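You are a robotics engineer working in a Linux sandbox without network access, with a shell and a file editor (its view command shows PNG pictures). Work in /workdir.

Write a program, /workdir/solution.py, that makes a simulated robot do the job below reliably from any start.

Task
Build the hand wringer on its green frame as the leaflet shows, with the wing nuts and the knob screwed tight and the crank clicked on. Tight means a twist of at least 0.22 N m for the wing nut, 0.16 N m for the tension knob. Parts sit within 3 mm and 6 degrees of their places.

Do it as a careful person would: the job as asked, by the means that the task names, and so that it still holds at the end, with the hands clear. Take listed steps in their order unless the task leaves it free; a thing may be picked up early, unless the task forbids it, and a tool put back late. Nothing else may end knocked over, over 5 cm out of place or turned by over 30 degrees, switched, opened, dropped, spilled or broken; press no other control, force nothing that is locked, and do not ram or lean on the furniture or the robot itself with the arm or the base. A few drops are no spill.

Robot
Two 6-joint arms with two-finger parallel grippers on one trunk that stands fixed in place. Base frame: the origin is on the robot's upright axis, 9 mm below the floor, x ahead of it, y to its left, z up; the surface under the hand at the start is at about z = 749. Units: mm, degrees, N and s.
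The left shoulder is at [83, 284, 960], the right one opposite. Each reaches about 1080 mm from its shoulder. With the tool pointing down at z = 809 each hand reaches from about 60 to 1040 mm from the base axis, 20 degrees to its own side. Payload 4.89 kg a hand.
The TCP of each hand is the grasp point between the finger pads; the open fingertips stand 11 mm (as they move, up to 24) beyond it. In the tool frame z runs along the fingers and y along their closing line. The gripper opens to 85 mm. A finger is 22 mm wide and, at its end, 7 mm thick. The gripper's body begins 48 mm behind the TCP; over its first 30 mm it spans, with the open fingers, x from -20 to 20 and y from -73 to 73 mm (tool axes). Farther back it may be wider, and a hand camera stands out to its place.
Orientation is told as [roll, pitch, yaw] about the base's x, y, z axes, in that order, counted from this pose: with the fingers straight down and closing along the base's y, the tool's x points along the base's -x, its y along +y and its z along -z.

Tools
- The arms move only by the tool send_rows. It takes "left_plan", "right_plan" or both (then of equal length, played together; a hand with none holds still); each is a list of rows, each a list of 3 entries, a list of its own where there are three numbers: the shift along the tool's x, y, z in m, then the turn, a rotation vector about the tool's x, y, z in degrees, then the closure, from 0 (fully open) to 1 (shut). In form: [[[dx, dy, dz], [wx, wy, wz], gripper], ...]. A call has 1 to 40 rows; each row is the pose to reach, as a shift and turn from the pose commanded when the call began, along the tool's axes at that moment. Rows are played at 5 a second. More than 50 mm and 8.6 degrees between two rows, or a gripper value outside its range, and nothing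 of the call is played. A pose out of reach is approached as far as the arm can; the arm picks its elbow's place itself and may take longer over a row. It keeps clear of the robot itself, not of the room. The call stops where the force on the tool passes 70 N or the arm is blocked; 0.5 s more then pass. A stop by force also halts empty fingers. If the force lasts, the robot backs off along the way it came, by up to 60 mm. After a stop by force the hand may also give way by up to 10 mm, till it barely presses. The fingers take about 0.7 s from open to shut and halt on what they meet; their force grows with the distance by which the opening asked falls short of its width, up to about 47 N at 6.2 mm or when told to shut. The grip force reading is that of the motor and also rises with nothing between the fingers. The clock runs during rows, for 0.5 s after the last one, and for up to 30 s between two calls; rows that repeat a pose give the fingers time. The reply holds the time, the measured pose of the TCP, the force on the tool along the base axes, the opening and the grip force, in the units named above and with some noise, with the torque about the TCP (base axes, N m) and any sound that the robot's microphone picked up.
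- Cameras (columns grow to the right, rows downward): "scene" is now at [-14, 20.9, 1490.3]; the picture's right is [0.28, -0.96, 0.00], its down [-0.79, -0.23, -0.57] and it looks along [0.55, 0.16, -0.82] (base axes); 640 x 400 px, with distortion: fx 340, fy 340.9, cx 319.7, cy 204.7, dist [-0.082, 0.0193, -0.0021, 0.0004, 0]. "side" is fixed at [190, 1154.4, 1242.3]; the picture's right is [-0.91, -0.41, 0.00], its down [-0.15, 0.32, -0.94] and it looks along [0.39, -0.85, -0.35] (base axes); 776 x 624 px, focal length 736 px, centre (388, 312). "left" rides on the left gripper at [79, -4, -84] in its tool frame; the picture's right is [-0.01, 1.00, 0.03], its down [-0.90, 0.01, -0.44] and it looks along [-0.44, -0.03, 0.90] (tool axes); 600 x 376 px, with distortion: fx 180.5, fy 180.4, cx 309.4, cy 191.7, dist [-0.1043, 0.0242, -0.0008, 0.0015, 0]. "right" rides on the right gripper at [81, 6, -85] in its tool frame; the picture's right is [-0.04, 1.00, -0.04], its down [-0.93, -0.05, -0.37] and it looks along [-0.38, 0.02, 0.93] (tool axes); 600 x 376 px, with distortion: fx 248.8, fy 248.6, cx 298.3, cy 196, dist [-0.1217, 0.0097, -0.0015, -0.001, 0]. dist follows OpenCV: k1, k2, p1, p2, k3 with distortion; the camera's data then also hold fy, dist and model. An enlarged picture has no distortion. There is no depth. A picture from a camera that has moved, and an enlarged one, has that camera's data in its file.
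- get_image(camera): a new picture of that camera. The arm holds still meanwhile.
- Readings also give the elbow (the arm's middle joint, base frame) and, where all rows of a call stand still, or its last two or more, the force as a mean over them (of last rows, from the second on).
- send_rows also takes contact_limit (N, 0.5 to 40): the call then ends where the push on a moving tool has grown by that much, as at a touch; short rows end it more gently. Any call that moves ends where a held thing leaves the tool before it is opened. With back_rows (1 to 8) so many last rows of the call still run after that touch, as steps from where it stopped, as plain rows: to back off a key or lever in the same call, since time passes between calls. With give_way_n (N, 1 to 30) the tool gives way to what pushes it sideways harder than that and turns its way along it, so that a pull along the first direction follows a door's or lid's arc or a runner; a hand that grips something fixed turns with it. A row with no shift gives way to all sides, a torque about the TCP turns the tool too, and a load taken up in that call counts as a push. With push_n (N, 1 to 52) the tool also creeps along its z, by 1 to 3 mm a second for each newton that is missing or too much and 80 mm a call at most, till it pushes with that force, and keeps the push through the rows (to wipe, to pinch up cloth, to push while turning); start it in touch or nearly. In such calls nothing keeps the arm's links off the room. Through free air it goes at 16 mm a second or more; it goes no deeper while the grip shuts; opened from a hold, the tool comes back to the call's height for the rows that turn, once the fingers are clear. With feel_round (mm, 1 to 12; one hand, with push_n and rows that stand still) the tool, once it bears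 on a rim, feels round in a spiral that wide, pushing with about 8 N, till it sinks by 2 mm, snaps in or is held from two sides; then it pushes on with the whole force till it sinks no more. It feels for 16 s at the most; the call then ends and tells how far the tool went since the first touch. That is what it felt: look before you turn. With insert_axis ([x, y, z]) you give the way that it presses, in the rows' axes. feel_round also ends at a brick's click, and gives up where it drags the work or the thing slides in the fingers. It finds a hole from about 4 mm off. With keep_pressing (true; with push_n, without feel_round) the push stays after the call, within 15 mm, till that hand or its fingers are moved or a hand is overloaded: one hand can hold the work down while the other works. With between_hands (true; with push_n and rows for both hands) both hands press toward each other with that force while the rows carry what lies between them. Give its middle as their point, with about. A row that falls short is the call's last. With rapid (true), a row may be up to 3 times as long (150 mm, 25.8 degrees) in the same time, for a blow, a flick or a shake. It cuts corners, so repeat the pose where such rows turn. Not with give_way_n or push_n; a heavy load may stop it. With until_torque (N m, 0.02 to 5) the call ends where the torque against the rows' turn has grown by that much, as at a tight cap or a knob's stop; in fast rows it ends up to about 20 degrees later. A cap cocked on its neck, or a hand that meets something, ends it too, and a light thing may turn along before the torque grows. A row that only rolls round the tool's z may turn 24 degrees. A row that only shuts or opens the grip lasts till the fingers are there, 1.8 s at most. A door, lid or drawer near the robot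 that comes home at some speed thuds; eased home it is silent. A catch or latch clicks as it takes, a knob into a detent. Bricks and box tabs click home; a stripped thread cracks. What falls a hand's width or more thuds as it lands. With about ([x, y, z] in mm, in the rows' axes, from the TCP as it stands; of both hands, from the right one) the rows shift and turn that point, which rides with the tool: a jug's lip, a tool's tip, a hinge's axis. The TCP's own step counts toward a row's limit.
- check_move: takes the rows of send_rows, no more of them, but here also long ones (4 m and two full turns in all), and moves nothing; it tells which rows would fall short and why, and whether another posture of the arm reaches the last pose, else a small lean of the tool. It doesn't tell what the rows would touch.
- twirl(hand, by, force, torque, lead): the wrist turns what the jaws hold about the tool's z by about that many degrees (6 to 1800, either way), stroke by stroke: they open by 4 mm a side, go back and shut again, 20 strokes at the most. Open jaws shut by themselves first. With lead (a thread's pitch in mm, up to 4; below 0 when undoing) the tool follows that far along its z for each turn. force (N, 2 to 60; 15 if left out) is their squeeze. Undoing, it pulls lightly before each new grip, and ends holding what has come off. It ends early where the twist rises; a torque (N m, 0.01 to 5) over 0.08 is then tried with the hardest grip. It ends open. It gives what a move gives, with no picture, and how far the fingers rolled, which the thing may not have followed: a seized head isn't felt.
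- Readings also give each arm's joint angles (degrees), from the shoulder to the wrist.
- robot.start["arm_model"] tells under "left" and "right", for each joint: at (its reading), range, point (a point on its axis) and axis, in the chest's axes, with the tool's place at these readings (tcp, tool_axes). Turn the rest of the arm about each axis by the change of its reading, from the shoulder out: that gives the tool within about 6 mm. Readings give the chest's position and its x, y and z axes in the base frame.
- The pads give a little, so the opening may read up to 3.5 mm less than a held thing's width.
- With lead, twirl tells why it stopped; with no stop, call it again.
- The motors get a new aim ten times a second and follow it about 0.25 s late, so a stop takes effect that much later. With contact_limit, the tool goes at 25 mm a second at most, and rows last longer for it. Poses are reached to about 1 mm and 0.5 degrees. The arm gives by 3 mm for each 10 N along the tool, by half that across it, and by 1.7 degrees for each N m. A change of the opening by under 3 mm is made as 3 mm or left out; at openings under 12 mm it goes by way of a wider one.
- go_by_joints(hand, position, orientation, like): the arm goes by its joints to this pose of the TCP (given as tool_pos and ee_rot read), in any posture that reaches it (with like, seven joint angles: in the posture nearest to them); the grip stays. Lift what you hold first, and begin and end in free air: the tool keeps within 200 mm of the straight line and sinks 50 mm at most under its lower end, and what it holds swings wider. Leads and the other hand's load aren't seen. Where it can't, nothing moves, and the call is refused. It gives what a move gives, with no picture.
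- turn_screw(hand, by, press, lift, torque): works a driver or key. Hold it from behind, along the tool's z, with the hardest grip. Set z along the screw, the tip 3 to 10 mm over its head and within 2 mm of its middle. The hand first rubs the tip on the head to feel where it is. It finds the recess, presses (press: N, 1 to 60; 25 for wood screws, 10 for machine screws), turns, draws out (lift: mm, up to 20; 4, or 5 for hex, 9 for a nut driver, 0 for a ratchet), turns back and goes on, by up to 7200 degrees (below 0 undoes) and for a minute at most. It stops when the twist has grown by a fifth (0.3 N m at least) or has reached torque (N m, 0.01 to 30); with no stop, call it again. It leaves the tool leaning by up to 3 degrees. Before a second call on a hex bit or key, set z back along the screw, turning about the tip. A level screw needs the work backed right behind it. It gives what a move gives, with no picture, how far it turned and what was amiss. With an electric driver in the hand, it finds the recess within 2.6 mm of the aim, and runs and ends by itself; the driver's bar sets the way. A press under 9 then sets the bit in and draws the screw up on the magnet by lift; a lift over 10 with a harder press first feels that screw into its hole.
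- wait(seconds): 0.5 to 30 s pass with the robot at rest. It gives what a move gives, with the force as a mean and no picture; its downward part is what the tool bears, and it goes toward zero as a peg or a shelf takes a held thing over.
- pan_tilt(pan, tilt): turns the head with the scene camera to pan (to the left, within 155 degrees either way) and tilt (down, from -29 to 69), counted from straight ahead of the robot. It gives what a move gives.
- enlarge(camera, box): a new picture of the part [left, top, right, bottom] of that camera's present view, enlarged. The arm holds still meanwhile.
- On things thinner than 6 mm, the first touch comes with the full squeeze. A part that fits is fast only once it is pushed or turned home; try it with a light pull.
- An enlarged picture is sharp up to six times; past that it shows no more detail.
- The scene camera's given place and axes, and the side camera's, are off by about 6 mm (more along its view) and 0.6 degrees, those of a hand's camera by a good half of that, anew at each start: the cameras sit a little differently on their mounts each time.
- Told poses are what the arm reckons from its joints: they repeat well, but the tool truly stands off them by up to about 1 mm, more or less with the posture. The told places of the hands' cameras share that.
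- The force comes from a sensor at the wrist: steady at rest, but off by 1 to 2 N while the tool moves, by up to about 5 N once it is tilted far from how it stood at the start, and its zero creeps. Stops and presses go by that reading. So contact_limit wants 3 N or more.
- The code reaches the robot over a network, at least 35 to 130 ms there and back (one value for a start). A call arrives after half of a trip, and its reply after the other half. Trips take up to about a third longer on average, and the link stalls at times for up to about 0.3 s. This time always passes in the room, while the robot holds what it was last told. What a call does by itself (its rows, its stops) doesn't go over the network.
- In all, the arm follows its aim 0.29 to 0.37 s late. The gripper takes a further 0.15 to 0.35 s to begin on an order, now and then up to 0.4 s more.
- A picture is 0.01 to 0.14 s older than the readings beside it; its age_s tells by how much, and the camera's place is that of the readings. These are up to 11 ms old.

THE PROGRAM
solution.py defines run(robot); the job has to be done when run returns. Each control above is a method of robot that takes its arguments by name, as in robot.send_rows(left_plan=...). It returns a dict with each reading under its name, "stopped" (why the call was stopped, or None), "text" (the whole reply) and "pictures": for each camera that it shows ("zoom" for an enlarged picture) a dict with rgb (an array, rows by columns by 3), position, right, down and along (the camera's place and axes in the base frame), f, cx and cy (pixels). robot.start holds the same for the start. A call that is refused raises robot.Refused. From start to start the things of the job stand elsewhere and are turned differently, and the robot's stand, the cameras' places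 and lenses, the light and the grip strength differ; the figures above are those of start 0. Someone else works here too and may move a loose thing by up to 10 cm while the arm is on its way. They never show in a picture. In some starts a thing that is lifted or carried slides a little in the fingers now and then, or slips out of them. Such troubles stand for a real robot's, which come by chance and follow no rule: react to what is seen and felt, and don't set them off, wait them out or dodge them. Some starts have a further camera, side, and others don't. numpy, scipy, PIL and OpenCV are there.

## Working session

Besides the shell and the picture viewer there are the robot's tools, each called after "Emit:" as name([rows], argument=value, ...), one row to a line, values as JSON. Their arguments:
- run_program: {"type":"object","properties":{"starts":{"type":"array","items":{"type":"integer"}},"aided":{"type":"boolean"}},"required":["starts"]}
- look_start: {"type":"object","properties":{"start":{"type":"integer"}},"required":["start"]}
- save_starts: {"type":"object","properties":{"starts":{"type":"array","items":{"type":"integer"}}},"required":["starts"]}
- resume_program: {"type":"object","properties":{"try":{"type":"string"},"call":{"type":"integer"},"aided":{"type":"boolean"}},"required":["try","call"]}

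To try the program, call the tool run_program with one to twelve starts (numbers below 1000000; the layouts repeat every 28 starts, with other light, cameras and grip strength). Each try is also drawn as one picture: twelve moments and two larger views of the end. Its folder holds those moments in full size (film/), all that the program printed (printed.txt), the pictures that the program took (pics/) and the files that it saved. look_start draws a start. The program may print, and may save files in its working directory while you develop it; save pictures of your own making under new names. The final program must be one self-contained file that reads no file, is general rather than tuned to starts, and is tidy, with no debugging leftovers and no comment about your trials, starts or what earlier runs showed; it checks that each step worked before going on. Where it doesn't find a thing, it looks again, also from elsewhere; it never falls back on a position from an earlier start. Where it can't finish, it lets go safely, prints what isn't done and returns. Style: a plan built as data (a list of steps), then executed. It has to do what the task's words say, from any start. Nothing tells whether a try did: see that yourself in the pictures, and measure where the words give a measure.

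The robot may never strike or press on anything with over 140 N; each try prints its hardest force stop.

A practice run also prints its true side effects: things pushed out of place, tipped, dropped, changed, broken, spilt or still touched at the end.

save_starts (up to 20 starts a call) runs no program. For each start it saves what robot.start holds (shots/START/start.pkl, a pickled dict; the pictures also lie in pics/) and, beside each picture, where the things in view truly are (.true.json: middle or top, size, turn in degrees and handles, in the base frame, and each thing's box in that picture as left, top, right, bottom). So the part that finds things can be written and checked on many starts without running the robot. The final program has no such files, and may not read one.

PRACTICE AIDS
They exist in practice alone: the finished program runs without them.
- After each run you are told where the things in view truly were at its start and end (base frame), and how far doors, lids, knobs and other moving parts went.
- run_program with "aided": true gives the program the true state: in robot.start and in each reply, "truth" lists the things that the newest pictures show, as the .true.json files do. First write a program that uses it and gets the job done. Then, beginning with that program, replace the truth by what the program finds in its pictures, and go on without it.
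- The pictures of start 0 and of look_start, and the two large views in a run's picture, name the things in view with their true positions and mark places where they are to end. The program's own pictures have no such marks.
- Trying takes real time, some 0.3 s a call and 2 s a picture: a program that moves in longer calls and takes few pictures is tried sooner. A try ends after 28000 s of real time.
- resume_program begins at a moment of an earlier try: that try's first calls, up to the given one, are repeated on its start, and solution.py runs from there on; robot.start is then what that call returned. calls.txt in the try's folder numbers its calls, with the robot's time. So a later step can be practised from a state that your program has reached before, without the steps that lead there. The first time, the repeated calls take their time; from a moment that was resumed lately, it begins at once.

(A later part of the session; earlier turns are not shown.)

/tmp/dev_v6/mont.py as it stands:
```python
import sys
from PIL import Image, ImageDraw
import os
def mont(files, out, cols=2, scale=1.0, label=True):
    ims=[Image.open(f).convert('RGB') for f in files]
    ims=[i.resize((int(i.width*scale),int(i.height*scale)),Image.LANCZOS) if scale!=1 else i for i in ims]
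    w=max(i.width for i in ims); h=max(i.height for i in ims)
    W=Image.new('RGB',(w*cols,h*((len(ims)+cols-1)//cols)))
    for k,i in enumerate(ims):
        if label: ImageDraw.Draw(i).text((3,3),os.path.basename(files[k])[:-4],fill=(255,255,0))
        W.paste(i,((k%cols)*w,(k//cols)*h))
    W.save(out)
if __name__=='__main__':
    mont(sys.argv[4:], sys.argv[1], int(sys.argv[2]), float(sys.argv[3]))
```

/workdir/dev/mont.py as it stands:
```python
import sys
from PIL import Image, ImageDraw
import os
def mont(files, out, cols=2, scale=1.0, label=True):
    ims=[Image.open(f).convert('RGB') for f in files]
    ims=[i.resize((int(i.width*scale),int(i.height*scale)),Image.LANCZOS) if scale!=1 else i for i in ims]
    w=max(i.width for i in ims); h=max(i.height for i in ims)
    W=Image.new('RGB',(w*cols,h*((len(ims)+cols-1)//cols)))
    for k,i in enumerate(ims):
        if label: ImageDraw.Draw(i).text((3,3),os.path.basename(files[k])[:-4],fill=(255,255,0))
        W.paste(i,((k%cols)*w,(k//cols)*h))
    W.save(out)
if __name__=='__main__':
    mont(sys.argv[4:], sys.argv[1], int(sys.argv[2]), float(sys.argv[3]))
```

```bash
cd /workdir/dev; ls -d ../runs/067*; ls ../runs/067_start40[012] 2>&1 | head -20; cat ends.py; python3 ends.py 067; cmp ../solution.py ../final_v7.py && echo same; cp -r /workdir/dev /workdir/dev_bak_067; df -h /workdir | tail -1; free -m | head -2
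```

```text
../runs/067_start386
../runs/067_start393
../runs/067_start396
../runs/067_start397
../runs/067_start398
../runs/067_start399
../runs/067_start400
../runs/067_start401
../runs/067_start402
../runs/067_start403
../runs/067_start404
../runs/067_start405
../runs/067_start400:
pics
printed.txt
solution.py

../runs/067_start401:
pics
printed.txt
solution.py

../runs/067_start402:
pics
printed.txt
solution.py
# montage of the ends: python3 ends.py NNN -> /tmp/ends.png (last film frame cropped + last hand picture)
import sys,glob
from PIL import Image,ImageDraw
runs=sorted(glob.glob(f'/workdir/runs/{sys.argv[1]}_start*'))
out=Image.new('RGB',(1600,330*((len(runs)+2)//3)))
for k,r in enumerate(runs):
    im=Image.open(sorted(glob.glob(r+'/film/*'))[-1]).convert('RGB')
    import numpy as np
    a=np.array(im).astype(int); m=(a[...,1]-a[...,0]>18)&(a[...,1]-a[...,2]>8)&(a[...,1]<95)
    import cv2
    d=cv2.boxFilter(m.astype('f4'),-1,(80,60)); red=((a[...,0]-a[...,1]>60)&(a[...,1]<50)).astype('f4'); d*= cv2.boxFilter(red,-1,(130,80))>0.003
    d[:,:120]=0; d[:,520:]=0
    y,x=np.unravel_index(d.argmax(),d.shape)
    c=im.crop((x-105,y-75,x+105,y+55)).resize((533,330),Image.LANCZOS); ImageDraw.Draw(c).text((4,4),r.split('start')[-1],fill='yellow')
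    out.paste(c,(533*(k%3),330*(k//3)))
out.save('/tmp/ends.png')
same
/dev/vda        252G   21G   61G  26% /
               total        used        free      shared  buff/cache   available
Mem:            3984         478        3227          13         565        3506Traceback (most recent call last):
  File "/workdir/dev/ends.py", line 7, in <module>
    im=Image.open(sorted(glob.glob(r+'/film/*'))[-1]).convert('RGB')
                  ~~~~~~~~~~~~~~~~~~~~~~~~~~~~~~^^^^
IndexError: list index out of range
```

View /tmp/ends.png

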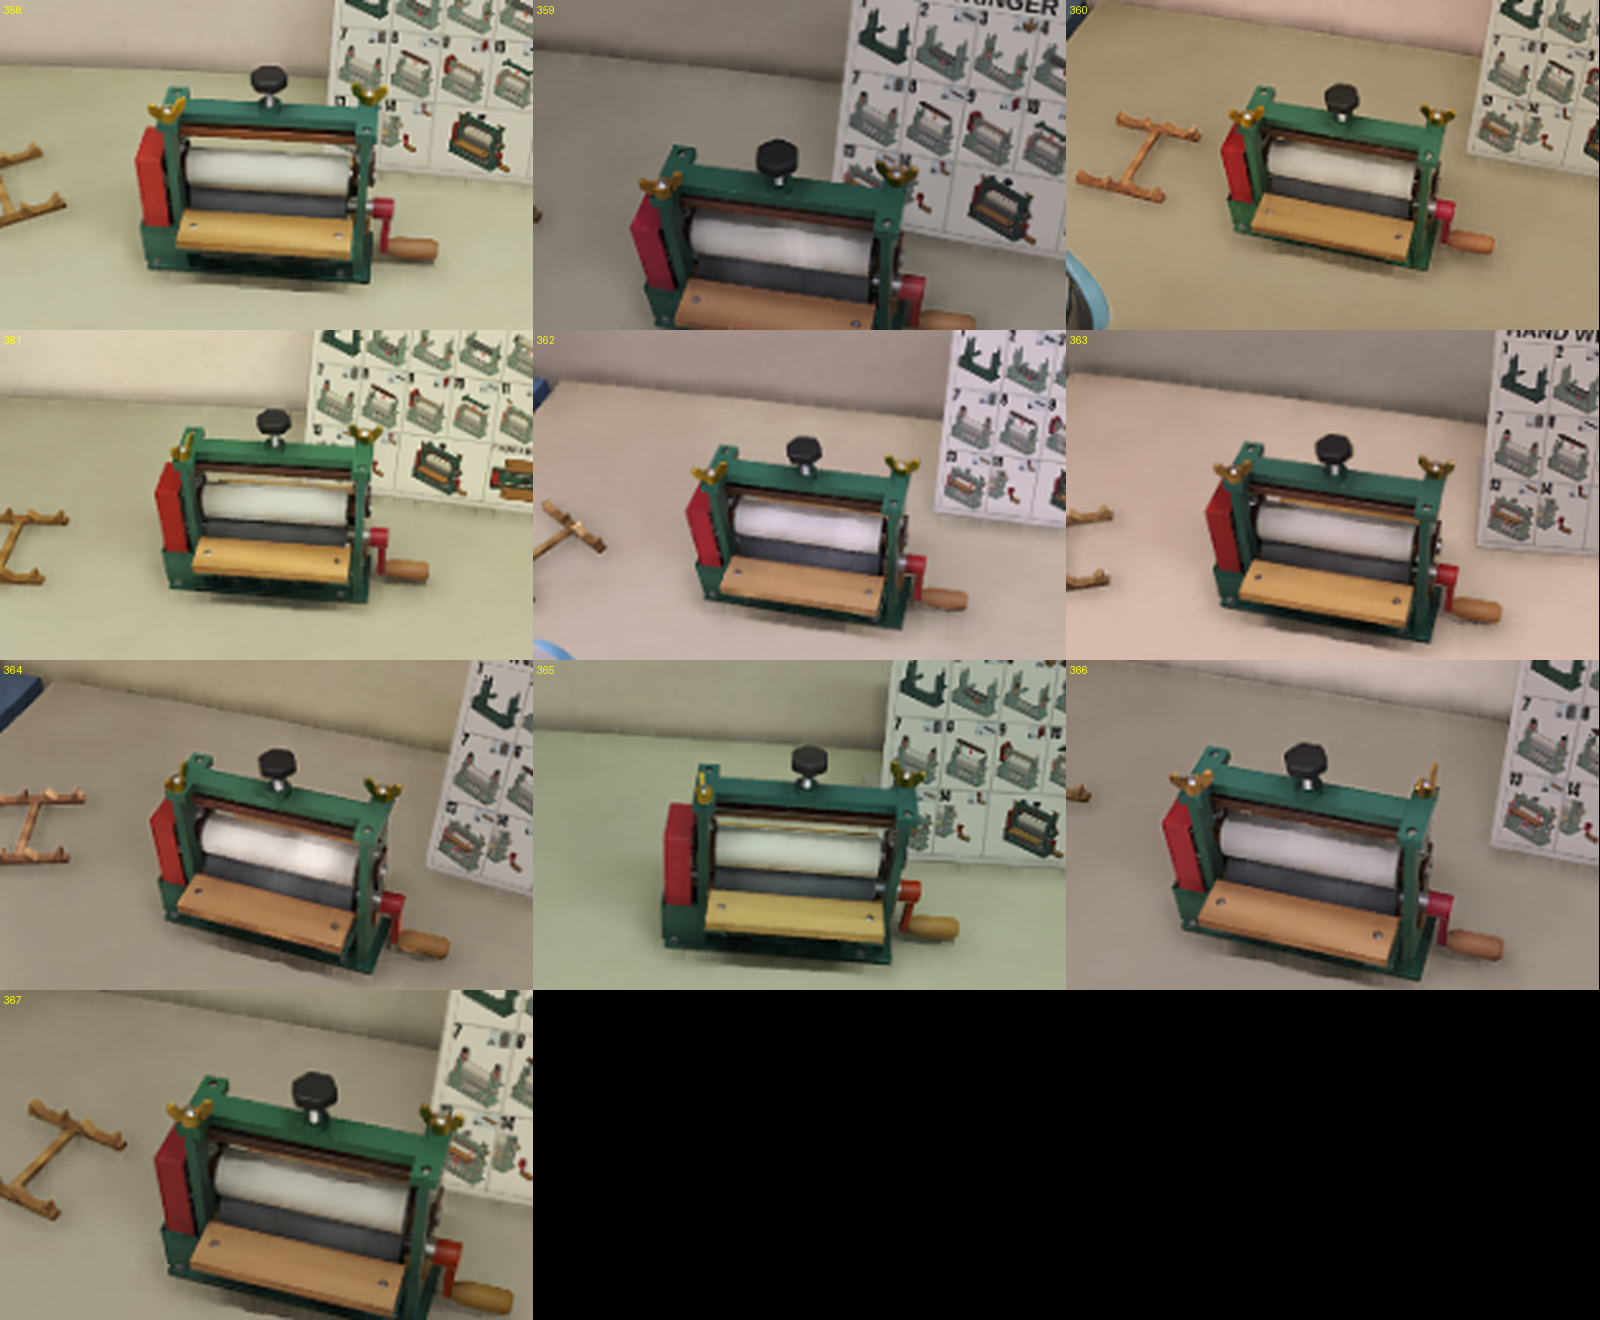

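```bash
cd /workdir/dev; sed -i "s#^runs=sorted(\(.*\))\$#runs=[r for r in sorted(\1) if glob.glob(r+'/film/*')]#" ends.py; rm /tmp/ends.png; python3 ends.py 067; for s in 400 401 402; do echo "== $s"; cat ../runs/067_start$s/printed.txt; ls ../runs/067_start$s/pics/*.png | wc -l; ls -lt --time-style=full-iso ../runs/067_start$s/pics | sed -n '2p;$p'; done; ls -lt --time-style=full-iso ../runs/067_start396/pics | sed -n '2p;$p'; dmesg 2>/dev/null | grep -i "kill\|oom" | tail -5
```

```text
== 400
21
-rw-r--r-- 1 agent agent    271 1970-01-01 00:00:00.000000000 +0000 000_left.json
-rw-r--r-- 1 agent agent 279401 1970-01-01 00:00:00.000000000 +0000 050_zoom.png
== 401
21
-rw-r--r-- 1 agent agent    276 1970-01-01 00:00:00.000000000 +0000 000_left.json
-rw-r--r-- 1 agent agent 233051 1970-01-01 00:00:00.000000000 +0000 048_zoom.png
== 402
22
-rw-r--r-- 1 agent agent    275 1970-01-01 00:00:00.000000000 +0000 000_left.json
-rw-r--r-- 1 agent agent 304597 1970-01-01 00:00:00.000000000 +0000 049_zoom.png
-rw-r--r-- 1 agent agent    275 1970-01-01 00:00:00.000000000 +0000 000_left.json
-rw-r--r-- 1 agent agent 243996 1970-01-01 00:00:00.000000000 +0000 645_zoom.png
```

View /tmp/ends.png

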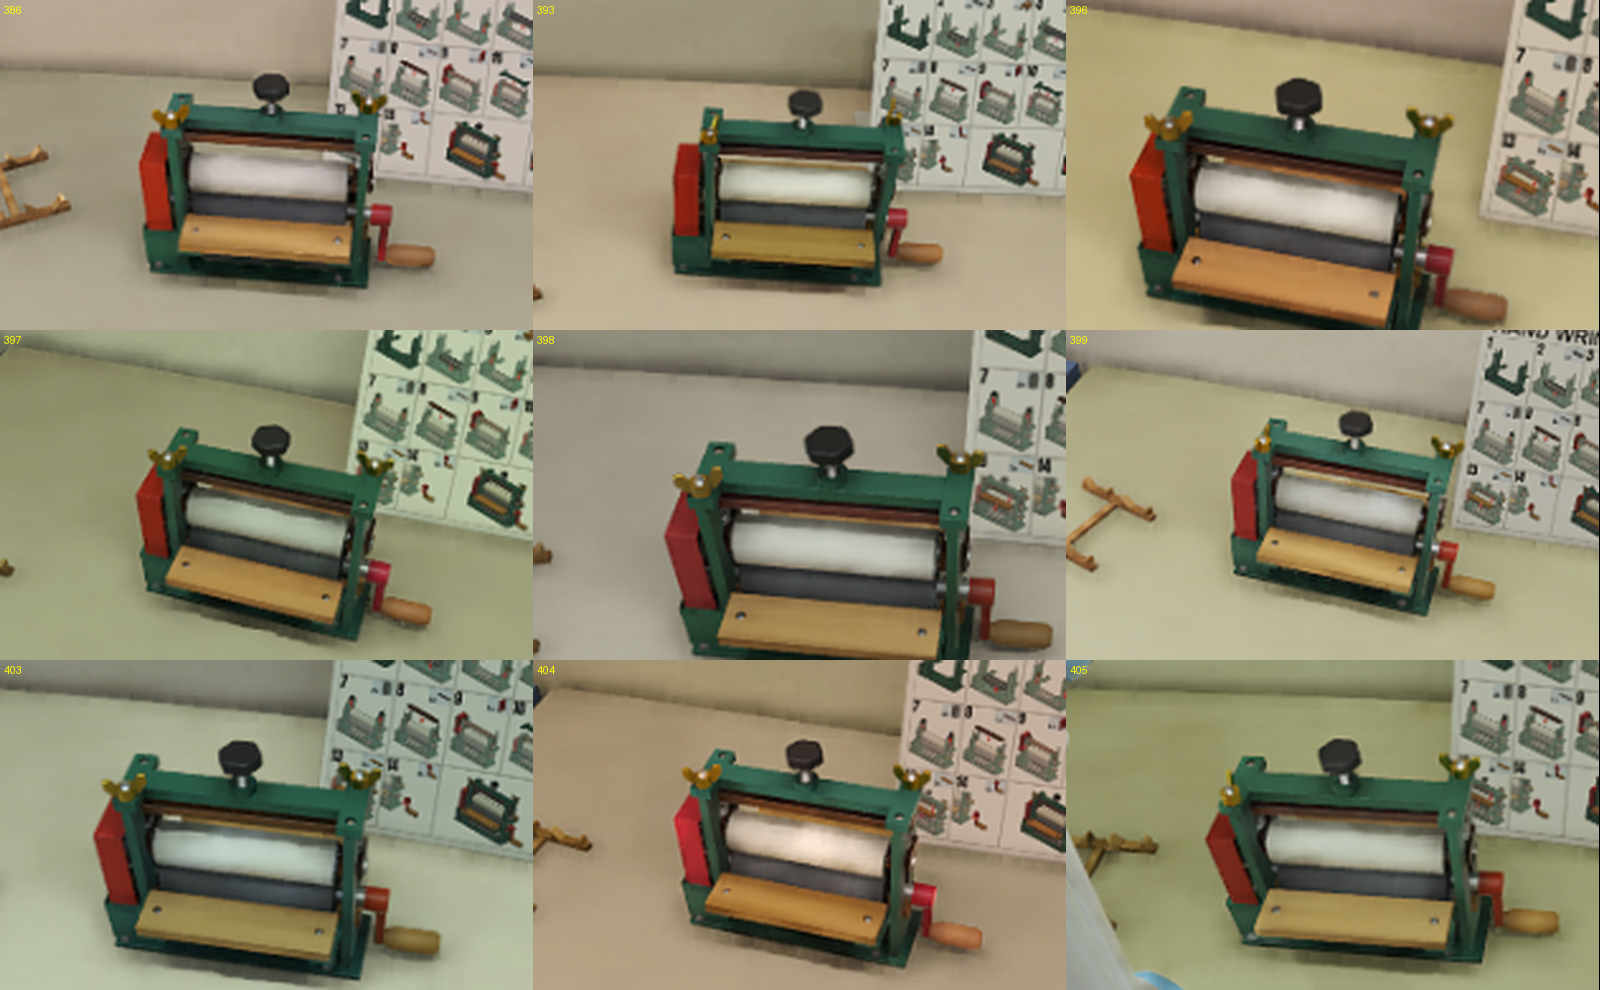

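Emit:
run_program(starts=[406,407,408,409,410,411,412,428,429,430])

```text
start 406: the program ran to its end; ended at 1539 s after 688 calls; force stops 0; side effects: none; picture: runs/068_start406/film.png
truly, at the start (base frame, mm): drip pan middle [690.0, 285.0, 752.0], turned -98.0 degrees; pale bearing block middle [661.0, 49.0, 753.0], turned 32.0 degrees; dark bearing block middle [580.0, -16.0, 758.0], turned 12.0 degrees; coil spring middle [658.0, -31.0, 755.0], turned 147.0 degrees; feed board middle [802.0, -60.0, 747.0], turned -22.0 degrees; pale bearing block middle [726.0, 409.0, 753.0], turned -35.0 degrees; dark bearing block middle [665.0, 119.0, 758.0], turned 148.0 degrees; coil spring middle [590.0, 57.0, 755.0], turned -122.0 degrees; feed board middle [787.0, -146.0, 747.0], turned -9.0 degrees; grey roller middle [711.0, 613.0, 772.0], turned 83.0 degrees; white roller middle [711.0, 693.0, 772.0], turned 83.0 degrees; pressure bar middle [843.0, 465.0, 747.0], turned -2.0 degrees; top bridge middle [556.0, 276.0, 751.0], turned -96.0 degrees; gear guard middle [600.0, 446.0, 795.0], turned -3.0 degrees; wing nut middle [650.0, 489.0, 750.0], turned 17.0 degrees; wing nut middle [571.0, -207.0, 750.0], turned 77.0 degrees
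truly, at the end (base frame, mm): drip pan middle [781.0, 268.0, 760.0], turned -94.0 degrees; pale bearing block middle [789.0, 373.0, 811.0], turned 86.0 degrees; dark bearing block middle [790.0, 373.0, 886.0], turned 86.0 degrees; coil spring middle [773.0, 164.0, 906.0], turned 173.0 degrees; feed board middle [841.0, 263.0, 827.0], turned -94.0 degrees; pale bearing block middle [773.0, 164.0, 811.0], turned -94.0 degrees; dark bearing block middle [774.0, 164.0, 886.0], turned 86.0 degrees; coil spring middle [789.0, 373.0, 906.0], turned -96.0 degrees; feed board middle [721.0, 273.0, 827.0], turned 86.0 degrees; grey roller middle [780.0, 266.0, 823.0], turned -4.0 degrees; white roller middle [782.0, 276.0, 869.0], turned -4.0 degrees; pressure bar middle [781.0, 269.0, 926.0], turned 86.0 degrees; top bridge middle [781.0, 268.0, 949.0], turned -94.0 degrees; gear guard middle [791.0, 401.0, 845.0], turned -94.0 degrees; wing nut middle [799.0, 161.0, 962.0], turned -97.0 degrees; wing nut middle [763.0, 375.0, 962.0], turned -68.0 degrees
Fitting the pale bearing block: the gear guard has to be taken in another way.
Fitting the dark bearing block: the fingers did not close on the dark bearing block.
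The wringer is built.

start 407: the program ran to its end; ended at 1208 s after 547 calls; force stops 0; side effects: none; picture: runs/068_start407/film.png
truly, at the start (base frame, mm): drip pan middle [525.0, 44.0, 751.0], turned -85.0 degrees; pale bearing block middle [493.0, 224.0, 751.0], turned -43.0 degrees; dark bearing block middle [415.0, -29.0, 757.0], turned 135.0 degrees; coil spring middle [552.0, 173.0, 754.0], turned 3.0 degrees; feed board middle [692.0, -105.0, 746.0], turned -91.0 degrees; pale bearing block middle [475.0, -192.0, 751.0], turned -52.0 degrees; dark bearing block middle [523.0, -272.0, 757.0], turned -23.0 degrees; coil spring middle [465.0, -346.0, 754.0], turned -3.0 degrees; feed board middle [750.0, 344.0, 746.0], turned 175.0 degrees; grey roller middle [604.0, 513.0, 771.0], turned 62.0 degrees; white roller middle [633.0, 588.0, 771.0], turned 62.0 degrees; pressure bar middle [605.0, -369.0, 746.0], turned -163.0 degrees; top bridge middle [410.0, 138.0, 750.0], turned -89.0 degrees; gear guard middle [468.0, 308.0, 794.0], turned -139.0 degrees; wing nut middle [424.0, -131.0, 749.0], turned -2.0 degrees; wing nut middle [554.0, 277.0, 749.0], turned -106.0 degrees
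truly, at the end (base frame, mm): drip pan middle [645.0, 123.0, 759.0], turned -95.0 degrees; pale bearing block middle [654.0, 229.0, 809.0], turned 85.0 degrees; dark bearing block middle [654.0, 229.0, 885.0], turned 85.0 degrees; coil spring middle [654.0, 229.0, 905.0], turned -17.0 degrees; feed board middle [705.0, 118.0, 826.0], turned -95.0 degrees; pale bearing block middle [634.0, 20.0, 809.0], turned -95.0 degrees; dark bearing block middle [634.0, 20.0, 885.0], turned -95.0 degrees; coil spring middle [635.0, 20.0, 905.0], turned 6.0 degrees; feed board middle [584.0, 129.0, 826.0], turned 85.0 degrees; grey roller middle [645.0, 122.0, 822.0], turned -5.0 degrees; white roller middle [646.0, 132.0, 867.0], turned -5.0 degrees; pressure bar middle [645.0, 124.0, 925.0], turned -95.0 degrees; top bridge middle [644.0, 123.0, 948.0], turned -95.0 degrees; gear guard middle [656.0, 256.0, 844.0], turned -95.0 degrees; wing nut middle [661.0, 17.0, 961.0], turned 137.0 degrees; wing nut middle [628.0, 231.0, 961.0], turned -69.0 degrees
The wringer is built.

start 408: the program ran to its end; ended at 1602 s after 698 calls; force stops 0; side effects: none; picture: runs/068_start408/film.png
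truly, at the start (base frame, mm): drip pan middle [378.0, 194.0, 744.0], turned -85.0 degrees; pale bearing block middle [419.0, 35.0, 745.0], turned 5.0 degrees; dark bearing block middle [227.0, 467.0, 750.0], turned 92.0 degrees; coil spring middle [276.0, -124.0, 747.0], turned -35.0 degrees; feed board middle [531.0, -154.0, 739.0], turned 17.0 degrees; pale bearing block middle [399.0, -19.0, 745.0], turned -170.0 degrees; dark bearing block middle [469.0, 362.0, 750.0], turned 13.0 degrees; coil spring middle [299.0, -76.0, 747.0], turned -68.0 degrees; feed board middle [499.0, -271.0, 739.0], turned 4.0 degrees; grey roller middle [521.0, 466.0, 764.0], turned 103.0 degrees; white roller middle [493.0, 542.0, 764.0], turned 103.0 degrees; pressure bar middle [312.0, 700.0, 739.0], turned 179.0 degrees; top bridge middle [292.0, 107.0, 743.0], turned -90.0 degrees; gear guard middle [251.0, 336.0, 787.0], turned -31.0 degrees; wing nut middle [576.0, 32.0, 742.0], turned 90.0 degrees; wing nut middle [461.0, -341.0, 742.0], turned 118.0 degrees
truly, at the end (base frame, mm): drip pan middle [504.0, 184.0, 752.0], turned 95.0 degrees; pale bearing block middle [513.0, 79.0, 803.0], turned -85.0 degrees; dark bearing block middle [513.0, 79.0, 878.0], turned 95.0 degrees; coil spring middle [513.0, 79.0, 898.0], turned -63.0 degrees; feed board middle [444.0, 179.0, 819.0], turned 95.0 degrees; pale bearing block middle [494.0, 289.0, 803.0], turned -85.0 degrees; dark bearing block middle [494.0, 289.0, 878.0], turned 95.0 degrees; coil spring middle [495.0, 289.0, 898.0], turned -2.0 degrees; feed board middle [564.0, 189.0, 819.0], turned 95.0 degrees; grey roller middle [505.0, 182.0, 815.0], turned 5.0 degrees; white roller middle [504.0, 191.0, 861.0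], turned 5.0 degrees; pressure bar middle [504.0, 184.0, 918.0], turned 95.0 degrees; top bridge middle [504.0, 184.0, 941.0], turned -85.0 degrees; gear guard middle [493.0, 316.0, 837.0], turned -85.0 degrees; wing nut middle [539.0, 81.0, 954.0], turned 74.0 degrees; wing nut middle [469.0, 286.0, 954.0], turned -61.0 degrees
Fitting the gear guard: the gear guard does not go in as it is held.
The wringer is built.

start 409: the program ran to its end; ended at 1370 s after 601 calls; force stops 0; side effects: none; picture: runs/068_start409/film.png
truly, at the start (base frame, mm): drip pan middle [462.0, 112.0, 747.0], turned -92.0 degrees; pale bearing block middle [522.0, 159.0, 747.0], turned -61.0 degrees; dark bearing block middle [609.0, -74.0, 753.0], turned -107.0 degrees; coil spring middle [533.0, 111.0, 750.0], turned -159.0 degrees; feed board middle [584.0, -284.0, 742.0], turned -14.0 degrees; pale bearing block middle [363.0, -369.0, 747.0], turned -61.0 degrees; dark bearing block middle [448.0, -120.0, 753.0], turned -106.0 degrees; coil spring middle [323.0, -170.0, 750.0], turned -35.0 degrees; feed board middle [623.0, 365.0, 742.0], turned -175.0 degrees; grey roller middle [489.0, 475.0, 767.0], turned 97.0 degrees; white roller middle [469.0, 554.0, 767.0], turned 97.0 degrees; pressure bar middle [556.0, -359.0, 742.0], turned 172.0 degrees; top bridge middle [380.0, 162.0, 746.0], turned -91.0 degrees; gear guard middle [500.0, 276.0, 790.0], turned 159.0 degrees; wing nut middle [668.0, 166.0, 745.0], turned 146.0 degrees; wing nut middle [676.0, 5.0, 745.0], turned -10.0 degrees
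truly, at the end (base frame, mm): 
Fitting the feed board: the feed board slipped from the fingers.
The wringer is built.

start 410: the program ran to its end; ended at 1376 s after 578 calls; force stops 0; side effects: none; picture: runs/068_start410/film.png
truly, at the start (base frame, mm): drip pan middle [435.0, 230.0, 749.0], turned -84.0 degrees; pale bearing block middle [457.0, -78.0, 749.0], turned -62.0 degrees; dark bearing block middle [340.0, 44.0, 755.0], turned 95.0 degrees; coil spring middle [351.0, 444.0, 752.0], turned -160.0 degrees; feed board middle [609.0, -119.0, 744.0], turned -3.0 degrees; pale bearing block middle [364.0, -45.0, 749.0], turned 21.0 degrees; dark bearing block middle [707.0, 6.0, 755.0], turned -138.0 degrees; coil spring middle [490.0, 92.0, 752.0], turned 122.0 degrees; feed board middle [617.0, -244.0, 744.0], turned 170.0 degrees; grey roller middle [643.0, 623.0, 768.0], turned 111.0 degrees; white roller middle [605.0, 694.0, 768.0], turned 111.0 degrees; pressure bar middle [732.0, 398.0, 744.0], turned 12.0 degrees; top bridge middle [344.0, 229.0, 748.0], turned -87.0 degrees; gear guard middle [474.0, 457.0, 792.0], turned 152.0 degrees; wing nut middle [445.0, -249.0, 747.0], turned -152.0 degrees; wing nut middle [417.0, 564.0, 747.0], turned 49.0 degrees
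truly, at the end (base frame, mm): drip pan middle [564.0, 265.0, 757.0], turned -89.0 degrees; pale bearing block middle [564.0, 161.0, 807.0], turned -89.0 degrees; dark bearing block middle [565.0, 161.0, 883.0], turned 91.0 degrees; coil spring middle [565.0, 161.0, 902.0], turned 155.0 degrees; feed board middle [503.0, 265.0, 824.0], turned -89.0 degrees; pale bearing block middle [562.0, 371.0, 807.0], turned 91.0 degrees; dark bearing block middle [562.0, 371.0, 883.0], turned -89.0 degrees; coil spring middle [562.0, 371.0, 902.0], turned 152.0 degrees; feed board middle [624.0, 266.0, 824.0], turned 91.0 degrees; grey roller middle [563.0, 264.0, 819.0], turned 1.0 degrees; white roller middle [564.0, 273.0, 865.0], turned 1.0 degrees; pressure bar middle [563.0, 265.0, 922.0], turned -89.0 degrees; top bridge middle [563.0, 265.0, 946.0], turned -89.0 degrees; gear guard middle [562.0, 399.0, 842.0], turned -89.0 degrees; wing nut middle [591.0, 161.0, 959.0], turned 147.0 degrees; wing nut middle [536.0, 370.0, 959.0], turned -62.0 degrees
The wringer is built.

start 411: the program ran to its end; ended at 1188 s after 536 calls; force stops 0; side effects: none; picture: runs/068_start411/film.png
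truly, at the start (base frame, mm): drip pan middle [495.0, 187.0, 757.0], turned -104.0 degrees; pale bearing block middle [542.0, 420.0, 758.0], turned -153.0 degrees; dark bearing block middle [465.0, -196.0, 763.0], turned -71.0 degrees; coil spring middle [727.0, 78.0, 760.0], turned 123.0 degrees; feed board middle [577.0, -88.0, 752.0], turned -13.0 degrees; pale bearing block middle [766.0, 376.0, 758.0], turned -94.0 degrees; dark bearing block middle [550.0, -146.0, 763.0], turned 84.0 degrees; coil spring middle [391.0, 2.0, 760.0], turned -150.0 degrees; feed board middle [595.0, -255.0, 752.0], turned -153.0 degrees; grey roller middle [685.0, 615.0, 777.0], turned 66.0 degrees; white roller middle [708.0, 693.0, 777.0], turned 66.0 degrees; pressure bar middle [590.0, 479.0, 752.0], turned -21.0 degrees; top bridge middle [413.0, 266.0, 756.0], turned -104.0 degrees; gear guard middle [429.0, 632.0, 800.0], turned -7.0 degrees; wing nut middle [430.0, 65.0, 755.0], turned -95.0 degrees; wing nut middle [713.0, 1.0, 755.0], turned -26.0 degrees
truly, at the end (base frame, mm): drip pan middle [615.0, 247.0, 765.0], turned -95.0 degrees; pale bearing block middle [623.0, 354.0, 816.0], turned 85.0 degrees; dark bearing block middle [606.0, 145.0, 891.0], turned -94.0 degrees; coil spring middle [607.0, 145.0, 911.0], turned 89.0 degrees; feed board middle [555.0, 253.0, 832.0], turned 85.0 degrees; pale bearing block middle [606.0, 145.0, 816.0], turned -95.0 degrees; dark bearing block middle [623.0, 354.0, 891.0], turned 85.0 degrees; coil spring middle [623.0, 354.0, 911.0], turned -124.0 degrees; feed board middle [676.0, 244.0, 832.0], turned -95.0 degrees; grey roller middle [615.0, 247.0, 828.0], turned -5.0 degrees; white roller middle [616.0, 257.0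, 873.0], turned -5.0 degrees; pressure bar middle [616.0, 250.0, 931.0], turned 85.0 degrees; top bridge middle [615.0, 248.0, 954.0], turned -94.0 degrees; gear guard middle [625.0, 382.0, 850.0], turned -95.0 degrees; wing nut middle [597.0, 355.0, 967.0], turned -67.0 degrees; wing nut middle [633.0, 142.0, 967.0], turned 84.0 degrees
Fitting the gear guard: the gear guard has to be taken in another way.
The wringer is built.

start 412: the program ran to its end; ended at 1361 s after 654 calls; force stops 0; side effects: none; picture: runs/068_start412/film.png
truly, at the start (base frame, mm): drip pan middle [561.0, 247.0, 754.0], turned -84.0 degrees; pale bearing block middle [555.0, 560.0, 755.0], turned 143.0 degrees; dark bearing block middle [559.0, 54.0, 760.0], turned -2.0 degrees; coil spring middle [617.0, 92.0, 757.0], turned 22.0 degrees; feed board middle [791.0, -83.0, 749.0], turned 11.0 degrees; pale bearing block middle [804.0, 432.0, 755.0], turned 94.0 degrees; dark bearing block middle [683.0, 412.0, 760.0], turned 121.0 degrees; coil spring middle [807.0, 123.0, 757.0], turned -69.0 degrees; feed board middle [862.0, -215.0, 749.0], turned -86.0 degrees; grey roller middle [779.0, 614.0, 774.0], turned 103.0 degrees; white roller middle [751.0, 690.0, 774.0], turned 103.0 degrees; pressure bar middle [747.0, 534.0, 749.0], turned 2.0 degrees; top bridge middle [646.0, 235.0, 753.0], turned -82.0 degrees; gear guard middle [542.0, 432.0, 797.0], turned 29.0 degrees; wing nut middle [662.0, -9.0, 752.0], turned 52.0 degrees; wing nut middle [761.0, -176.0, 752.0], turned -78.0 degrees
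truly, at the end (base frame, mm): drip pan middle [784.0, 264.0, 762.0], turned 95.0 degrees; pale bearing block middle [773.0, 370.0, 813.0], turned 95.0 degrees; dark bearing block middle [773.0, 370.0, 888.0], turned 95.0 degrees; coil spring middle [774.0, 370.0, 908.0], turned 12.0 degrees; feed board middle [722.0, 259.0, 829.0], turned 95.0 degrees; pale bearing block middle [792.0, 161.0, 813.0], turned 95.0 degrees; dark bearing block middle [792.0, 160.0, 888.0], turned -85.0 degrees; coil spring middle [792.0, 160.0, 908.0], turned -172.0 degrees; feed board middle [843.0, 270.0, 829.0], turned -85.0 degrees; grey roller middle [784.0, 263.0, 825.0], turned 5.0 degrees; white roller middle [783.0, 272.0, 870.0], turned 5.0 degrees; pressure bar middle [784.0, 265.0, 928.0], turned -85.0 degrees; top bridge middle [783.0, 265.0, 951.0], turned -85.0 degrees; gear guard middle [771.0, 398.0, 847.0], turned -85.0 degrees; wing nut middle [748.0, 367.0, 964.0], turned 161.0 degrees; wing nut middle [818.0, 162.0, 964.0], turned 91.0 degrees
The wringer is built.

start 428: the program ran to its end; ended at 1339 s after 617 calls; force stops 0; side effects: none; picture: runs/068_start428/film.png
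truly, at the start (base frame, mm): drip pan middle [543.0, 204.0, 759.0], turned -88.0 degrees; pale bearing block middle [422.0, -402.0, 760.0], turned -94.0 degrees; dark bearing block middle [460.0, -355.0, 765.0], turned 37.0 degrees; coil spring middle [509.0, 7.0, 762.0], turned -98.0 degrees; feed board middle [578.0, -276.0, 754.0], turned 20.0 degrees; pale bearing block middle [428.0, 392.0, 760.0], turned 79.0 degrees; dark bearing block middle [473.0, -4.0, 765.0], turned -165.0 degrees; coil spring middle [735.0, 11.0, 762.0], turned -13.0 degrees; feed board middle [633.0, 333.0, 754.0], turned 167.0 degrees; grey roller middle [636.0, 424.0, 779.0], turned 83.0 degrees; white roller middle [637.0, 505.0, 779.0], turned 83.0 degrees; pressure bar middle [647.0, -384.0, 754.0], turned 21.0 degrees; top bridge middle [433.0, 146.0, 758.0], turned -91.0 degrees; gear guard middle [739.0, 588.0, 802.0], turned 24.0 degrees; wing nut middle [413.0, -126.0, 757.0], turned -133.0 degrees; wing nut middle [447.0, 346.0, 757.0], turned 19.0 degrees
truly, at the end (base frame, mm): drip pan middle [630.0, 98.0, 767.0], turned 86.0 degrees; pale bearing block middle [622.0, -6.0, 818.0], turned -94.0 degrees; dark bearing block middle [636.0, 204.0, 893.0], turned 86.0 degrees; coil spring middle [636.0, 204.0, 913.0], turned -102.0 degrees; feed board middle [689.0, 94.0, 834.0], turned 86.0 degrees; pale bearing block middle [636.0, 204.0, 818.0], turned 86.0 degrees; dark bearing block middle [622.0, -6.0, 893.0], turned 86.0 degrees; coil spring middle [622.0, -7.0, 913.0], turned -3.0 degrees; feed board middle [569.0, 102.0, 834.0], turned 86.0 degrees; grey roller middle [630.0, 97.0, 830.0], turned -4.0 degrees; white roller middle [631.0, 107.0, 876.0],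 turned -4.0 degrees; pressure bar middle [630.0, 99.0, 933.0], turned 86.0 degrees; top bridge middle [629.0, 99.0, 956.0], turned -94.0 degrees; gear guard middle [638.0, 231.0, 852.0], turned -94.0 degrees; wing nut middle [610.0, 205.0, 969.0], turned -66.0 degrees; wing nut middle [649.0, -8.0, 969.0], turned 60.0 degrees
Fitting the pale bearing block: the fingers did not close on the pale bearing block.
The wringer is built.

start 429: the program ran to its end; ended at 1333 s after 587 calls; force stops 0; side effects: none; picture: runs/068_start429/film.png
truly, at the start (base frame, mm): drip pan middle [709.0, 173.0, 756.0], turned -90.0 degrees; pale bearing block middle [564.0, 257.0, 756.0], turned -64.0 degrees; dark bearing block middle [679.0, -38.0, 762.0], turned 102.0 degrees; coil spring middle [604.0, -135.0, 759.0], turned -72.0 degrees; feed board middle [851.0, -229.0, 751.0], turned -174.0 degrees; pale bearing block middle [612.0, -42.0, 756.0], turned -64.0 degrees; dark bearing block middle [650.0, -218.0, 762.0], turned -162.0 degrees; coil spring middle [729.0, -115.0, 759.0], turned 165.0 degrees; feed board middle [855.0, 369.0, 751.0], turned -12.0 degrees; grey roller middle [729.0, 498.0, 776.0], turned 102.0 degrees; white roller middle [703.0, 574.0, 776.0], turned 102.0 degrees; pressure bar middle [897.0, -362.0, 751.0], turned 138.0 degrees; top bridge middle [580.0, 106.0, 755.0], turned -87.0 degrees; gear guard middle [582.0, 363.0, 799.0], turned -89.0 degrees; wing nut middle [732.0, -13.0, 754.0], turned -30.0 degrees; wing nut middle [682.0, -382.0, 754.0], turned 162.0 degrees
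truly, at the end (base frame, mm): drip pan middle [810.0, 124.0, 764.0], turned 93.0 degrees; pale bearing block middle [815.0, 20.0, 814.0], turned -86.0 degrees; dark bearing block middle [802.0, 229.0, 890.0], turned 94.0 degrees; coil spring middle [815.0, 19.0, 910.0], turned -38.0 degrees; feed board middle [869.0, 128.0, 831.0], turned -86.0 degrees; pale bearing block middle [802.0, 229.0, 814.0], turned -86.0 degrees; dark bearing block middle [815.0, 20.0, 890.0], turned -86.0 degrees; coil spring middle [802.0, 230.0, 910.0], turned -161.0 degrees; feed board middle [748.0, 120.0, 831.0], turned -86.0 degrees; grey roller middle [810.0, 122.0, 827.0], turned 4.0 degrees; white roller middle [809.0, 132.0, 872.0], turned 4.0 degrees; pressure bar middle [809.0, 125.0, 930.0], turned -87.0 degrees; top bridge middle [809.0, 124.0, 953.0], turned -86.0 degrees; gear guard middle [801.0, 257.0, 849.0], turned -86.0 degrees; wing nut middle [842.0, 21.0, 966.0], turned 68.0 degrees; wing nut middle [776.0, 227.0, 966.0], turned 108.0 degrees
The wringer is built.

start 430: the program ran to its end; ended at 1254 s after 575 calls; force stops 0; side effects: none; picture: runs/068_start430/film.png
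truly, at the start (base frame, mm): drip pan middle [593.0, 278.0, 752.0], turned -86.0 degrees; pale bearing block middle [460.0, -10.0, 752.0], turned 86.0 degrees; dark bearing block middle [618.0, 487.0, 758.0], turned -45.0 degrees; coil spring middle [546.0, 146.0, 755.0], turned -111.0 degrees; feed board middle [675.0, -89.0, 747.0], turned 8.0 degrees; pale bearing block middle [765.0, -181.0, 752.0], turned -119.0 degrees; dark bearing block middle [506.0, 590.0, 758.0], turned 155.0 degrees; coil spring middle [495.0, 73.0, 755.0], turned -86.0 degrees; feed board middle [657.0, -282.0, 747.0], turned -174.0 degrees; grey roller middle [764.0, 624.0, 772.0], turned 102.0 degrees; white roller middle [738.0, 701.0, 772.0], turned 102.0 degrees; pressure bar middle [767.0, 447.0, 747.0], turned -20.0 degrees; top bridge middle [483.0, 230.0, 751.0], turned -92.0 degrees; gear guard middle [496.0, 382.0, 795.0], turned -81.0 degrees; wing nut middle [653.0, 51.0, 750.0], turned 163.0 degrees; wing nut middle [467.0, -248.0, 750.0], turned -148.0 degrees
truly, at the end (base frame, mm): drip pan middle [708.0, 256.0, 760.0], turned 86.0 degrees; pale bearing block middle [715.0, 362.0, 810.0], turned 86.0 degrees; dark bearing block middle [715.0, 361.0, 886.0], turned -94.0 degrees; coil spring middle [714.0, 361.0, 906.0], turned -101.0 degrees; feed board middle [767.0, 252.0, 827.0], turned 86.0 degrees; pale bearing block middle [700.0, 152.0, 810.0], turned -94.0 degrees; dark bearing block middle [700.0, 152.0, 886.0], turned 86.0 degrees; coil spring middle [700.0, 152.0, 906.0], turned -75.0 degrees; feed board middle [648.0, 261.0, 827.0], turned -94.0 degrees; grey roller middle [708.0, 255.0, 822.0], turned -4.0 degrees; white roller middle [709.0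, 264.0, 868.0], turned -4.0 degrees; pressure bar middle [708.0, 256.0, 926.0], turned 86.0 degrees; top bridge middle [708.0, 256.0, 949.0], turned 86.0 degrees; gear guard middle [718.0, 389.0, 845.0], turned -94.0 degrees; wing nut middle [726.0, 150.0, 962.0], turned -101.0 degrees; wing nut middle [689.0, 363.0, 962.0], turned -69.0 degrees
The wringer is built.
```

```bash
cd /workdir/dev; rm /tmp/ends.png; python3 ends.py 068; cd ../runs/068_start409/pics; python3 /workdir/dev/mont.py /tmp/m.png 4 0.6 $(ls *.png | sort -n | tail -24); cd /workdir; cmp solution.py final_v7.py && cmp solution.py runs/068_start409/solution.py && echo same; grep -n "^import\|^from\|open(\|print(\|# dev\|pickle" solution.py; sed -n 1,14p solution.py
```

```text
same
8:import contextlib
9:import copy
10:import functools
11:import heapq
12:import itertools
13:import math
14:from dataclasses import dataclass, replace
16:import cv2
17:import numpy as np
18:from scipy.optimize import least_squares
19:from scipy.spatial import ConvexHull, KDTree
20:from scipy.spatial.transform import Rotation
1924:    def is_open(self, spot, thing):
1950:        goals, plans = np.array([spot for spot in spots if self.is_open(spot, thing)] or spots), []
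2525:                print("Fitting the %s: %s." % (step.kind.name, trouble))
2536:                    print("Clearing the %s hand: %s." % (arm.name, trouble))
2566:        print("Looking round: %s." % trouble)
2568:    print("Not finished: %s." % ", ".join(step.kind.name for step in steps) if steps else "The wringer is built.")
"""Builds the hand wringer on its green frame.

The parts are modelled as solids. The hands' cameras are calibrated on the frame, the parts are found on the table by
their colours and outlines, and each pose is measured by fitting the model to the pictures' edges. PLAN, at the end of
the file, lists the leaflet's steps. A step takes its part (turning it over first if need be), measures it in the
fingers, leads it into its guides by touch and checks that it sits; after any trouble it looks again and retries.
"""
import contextlib
import copy
import functools
import heapq
import itertools
import math
from dataclasses import dataclass, replace
```

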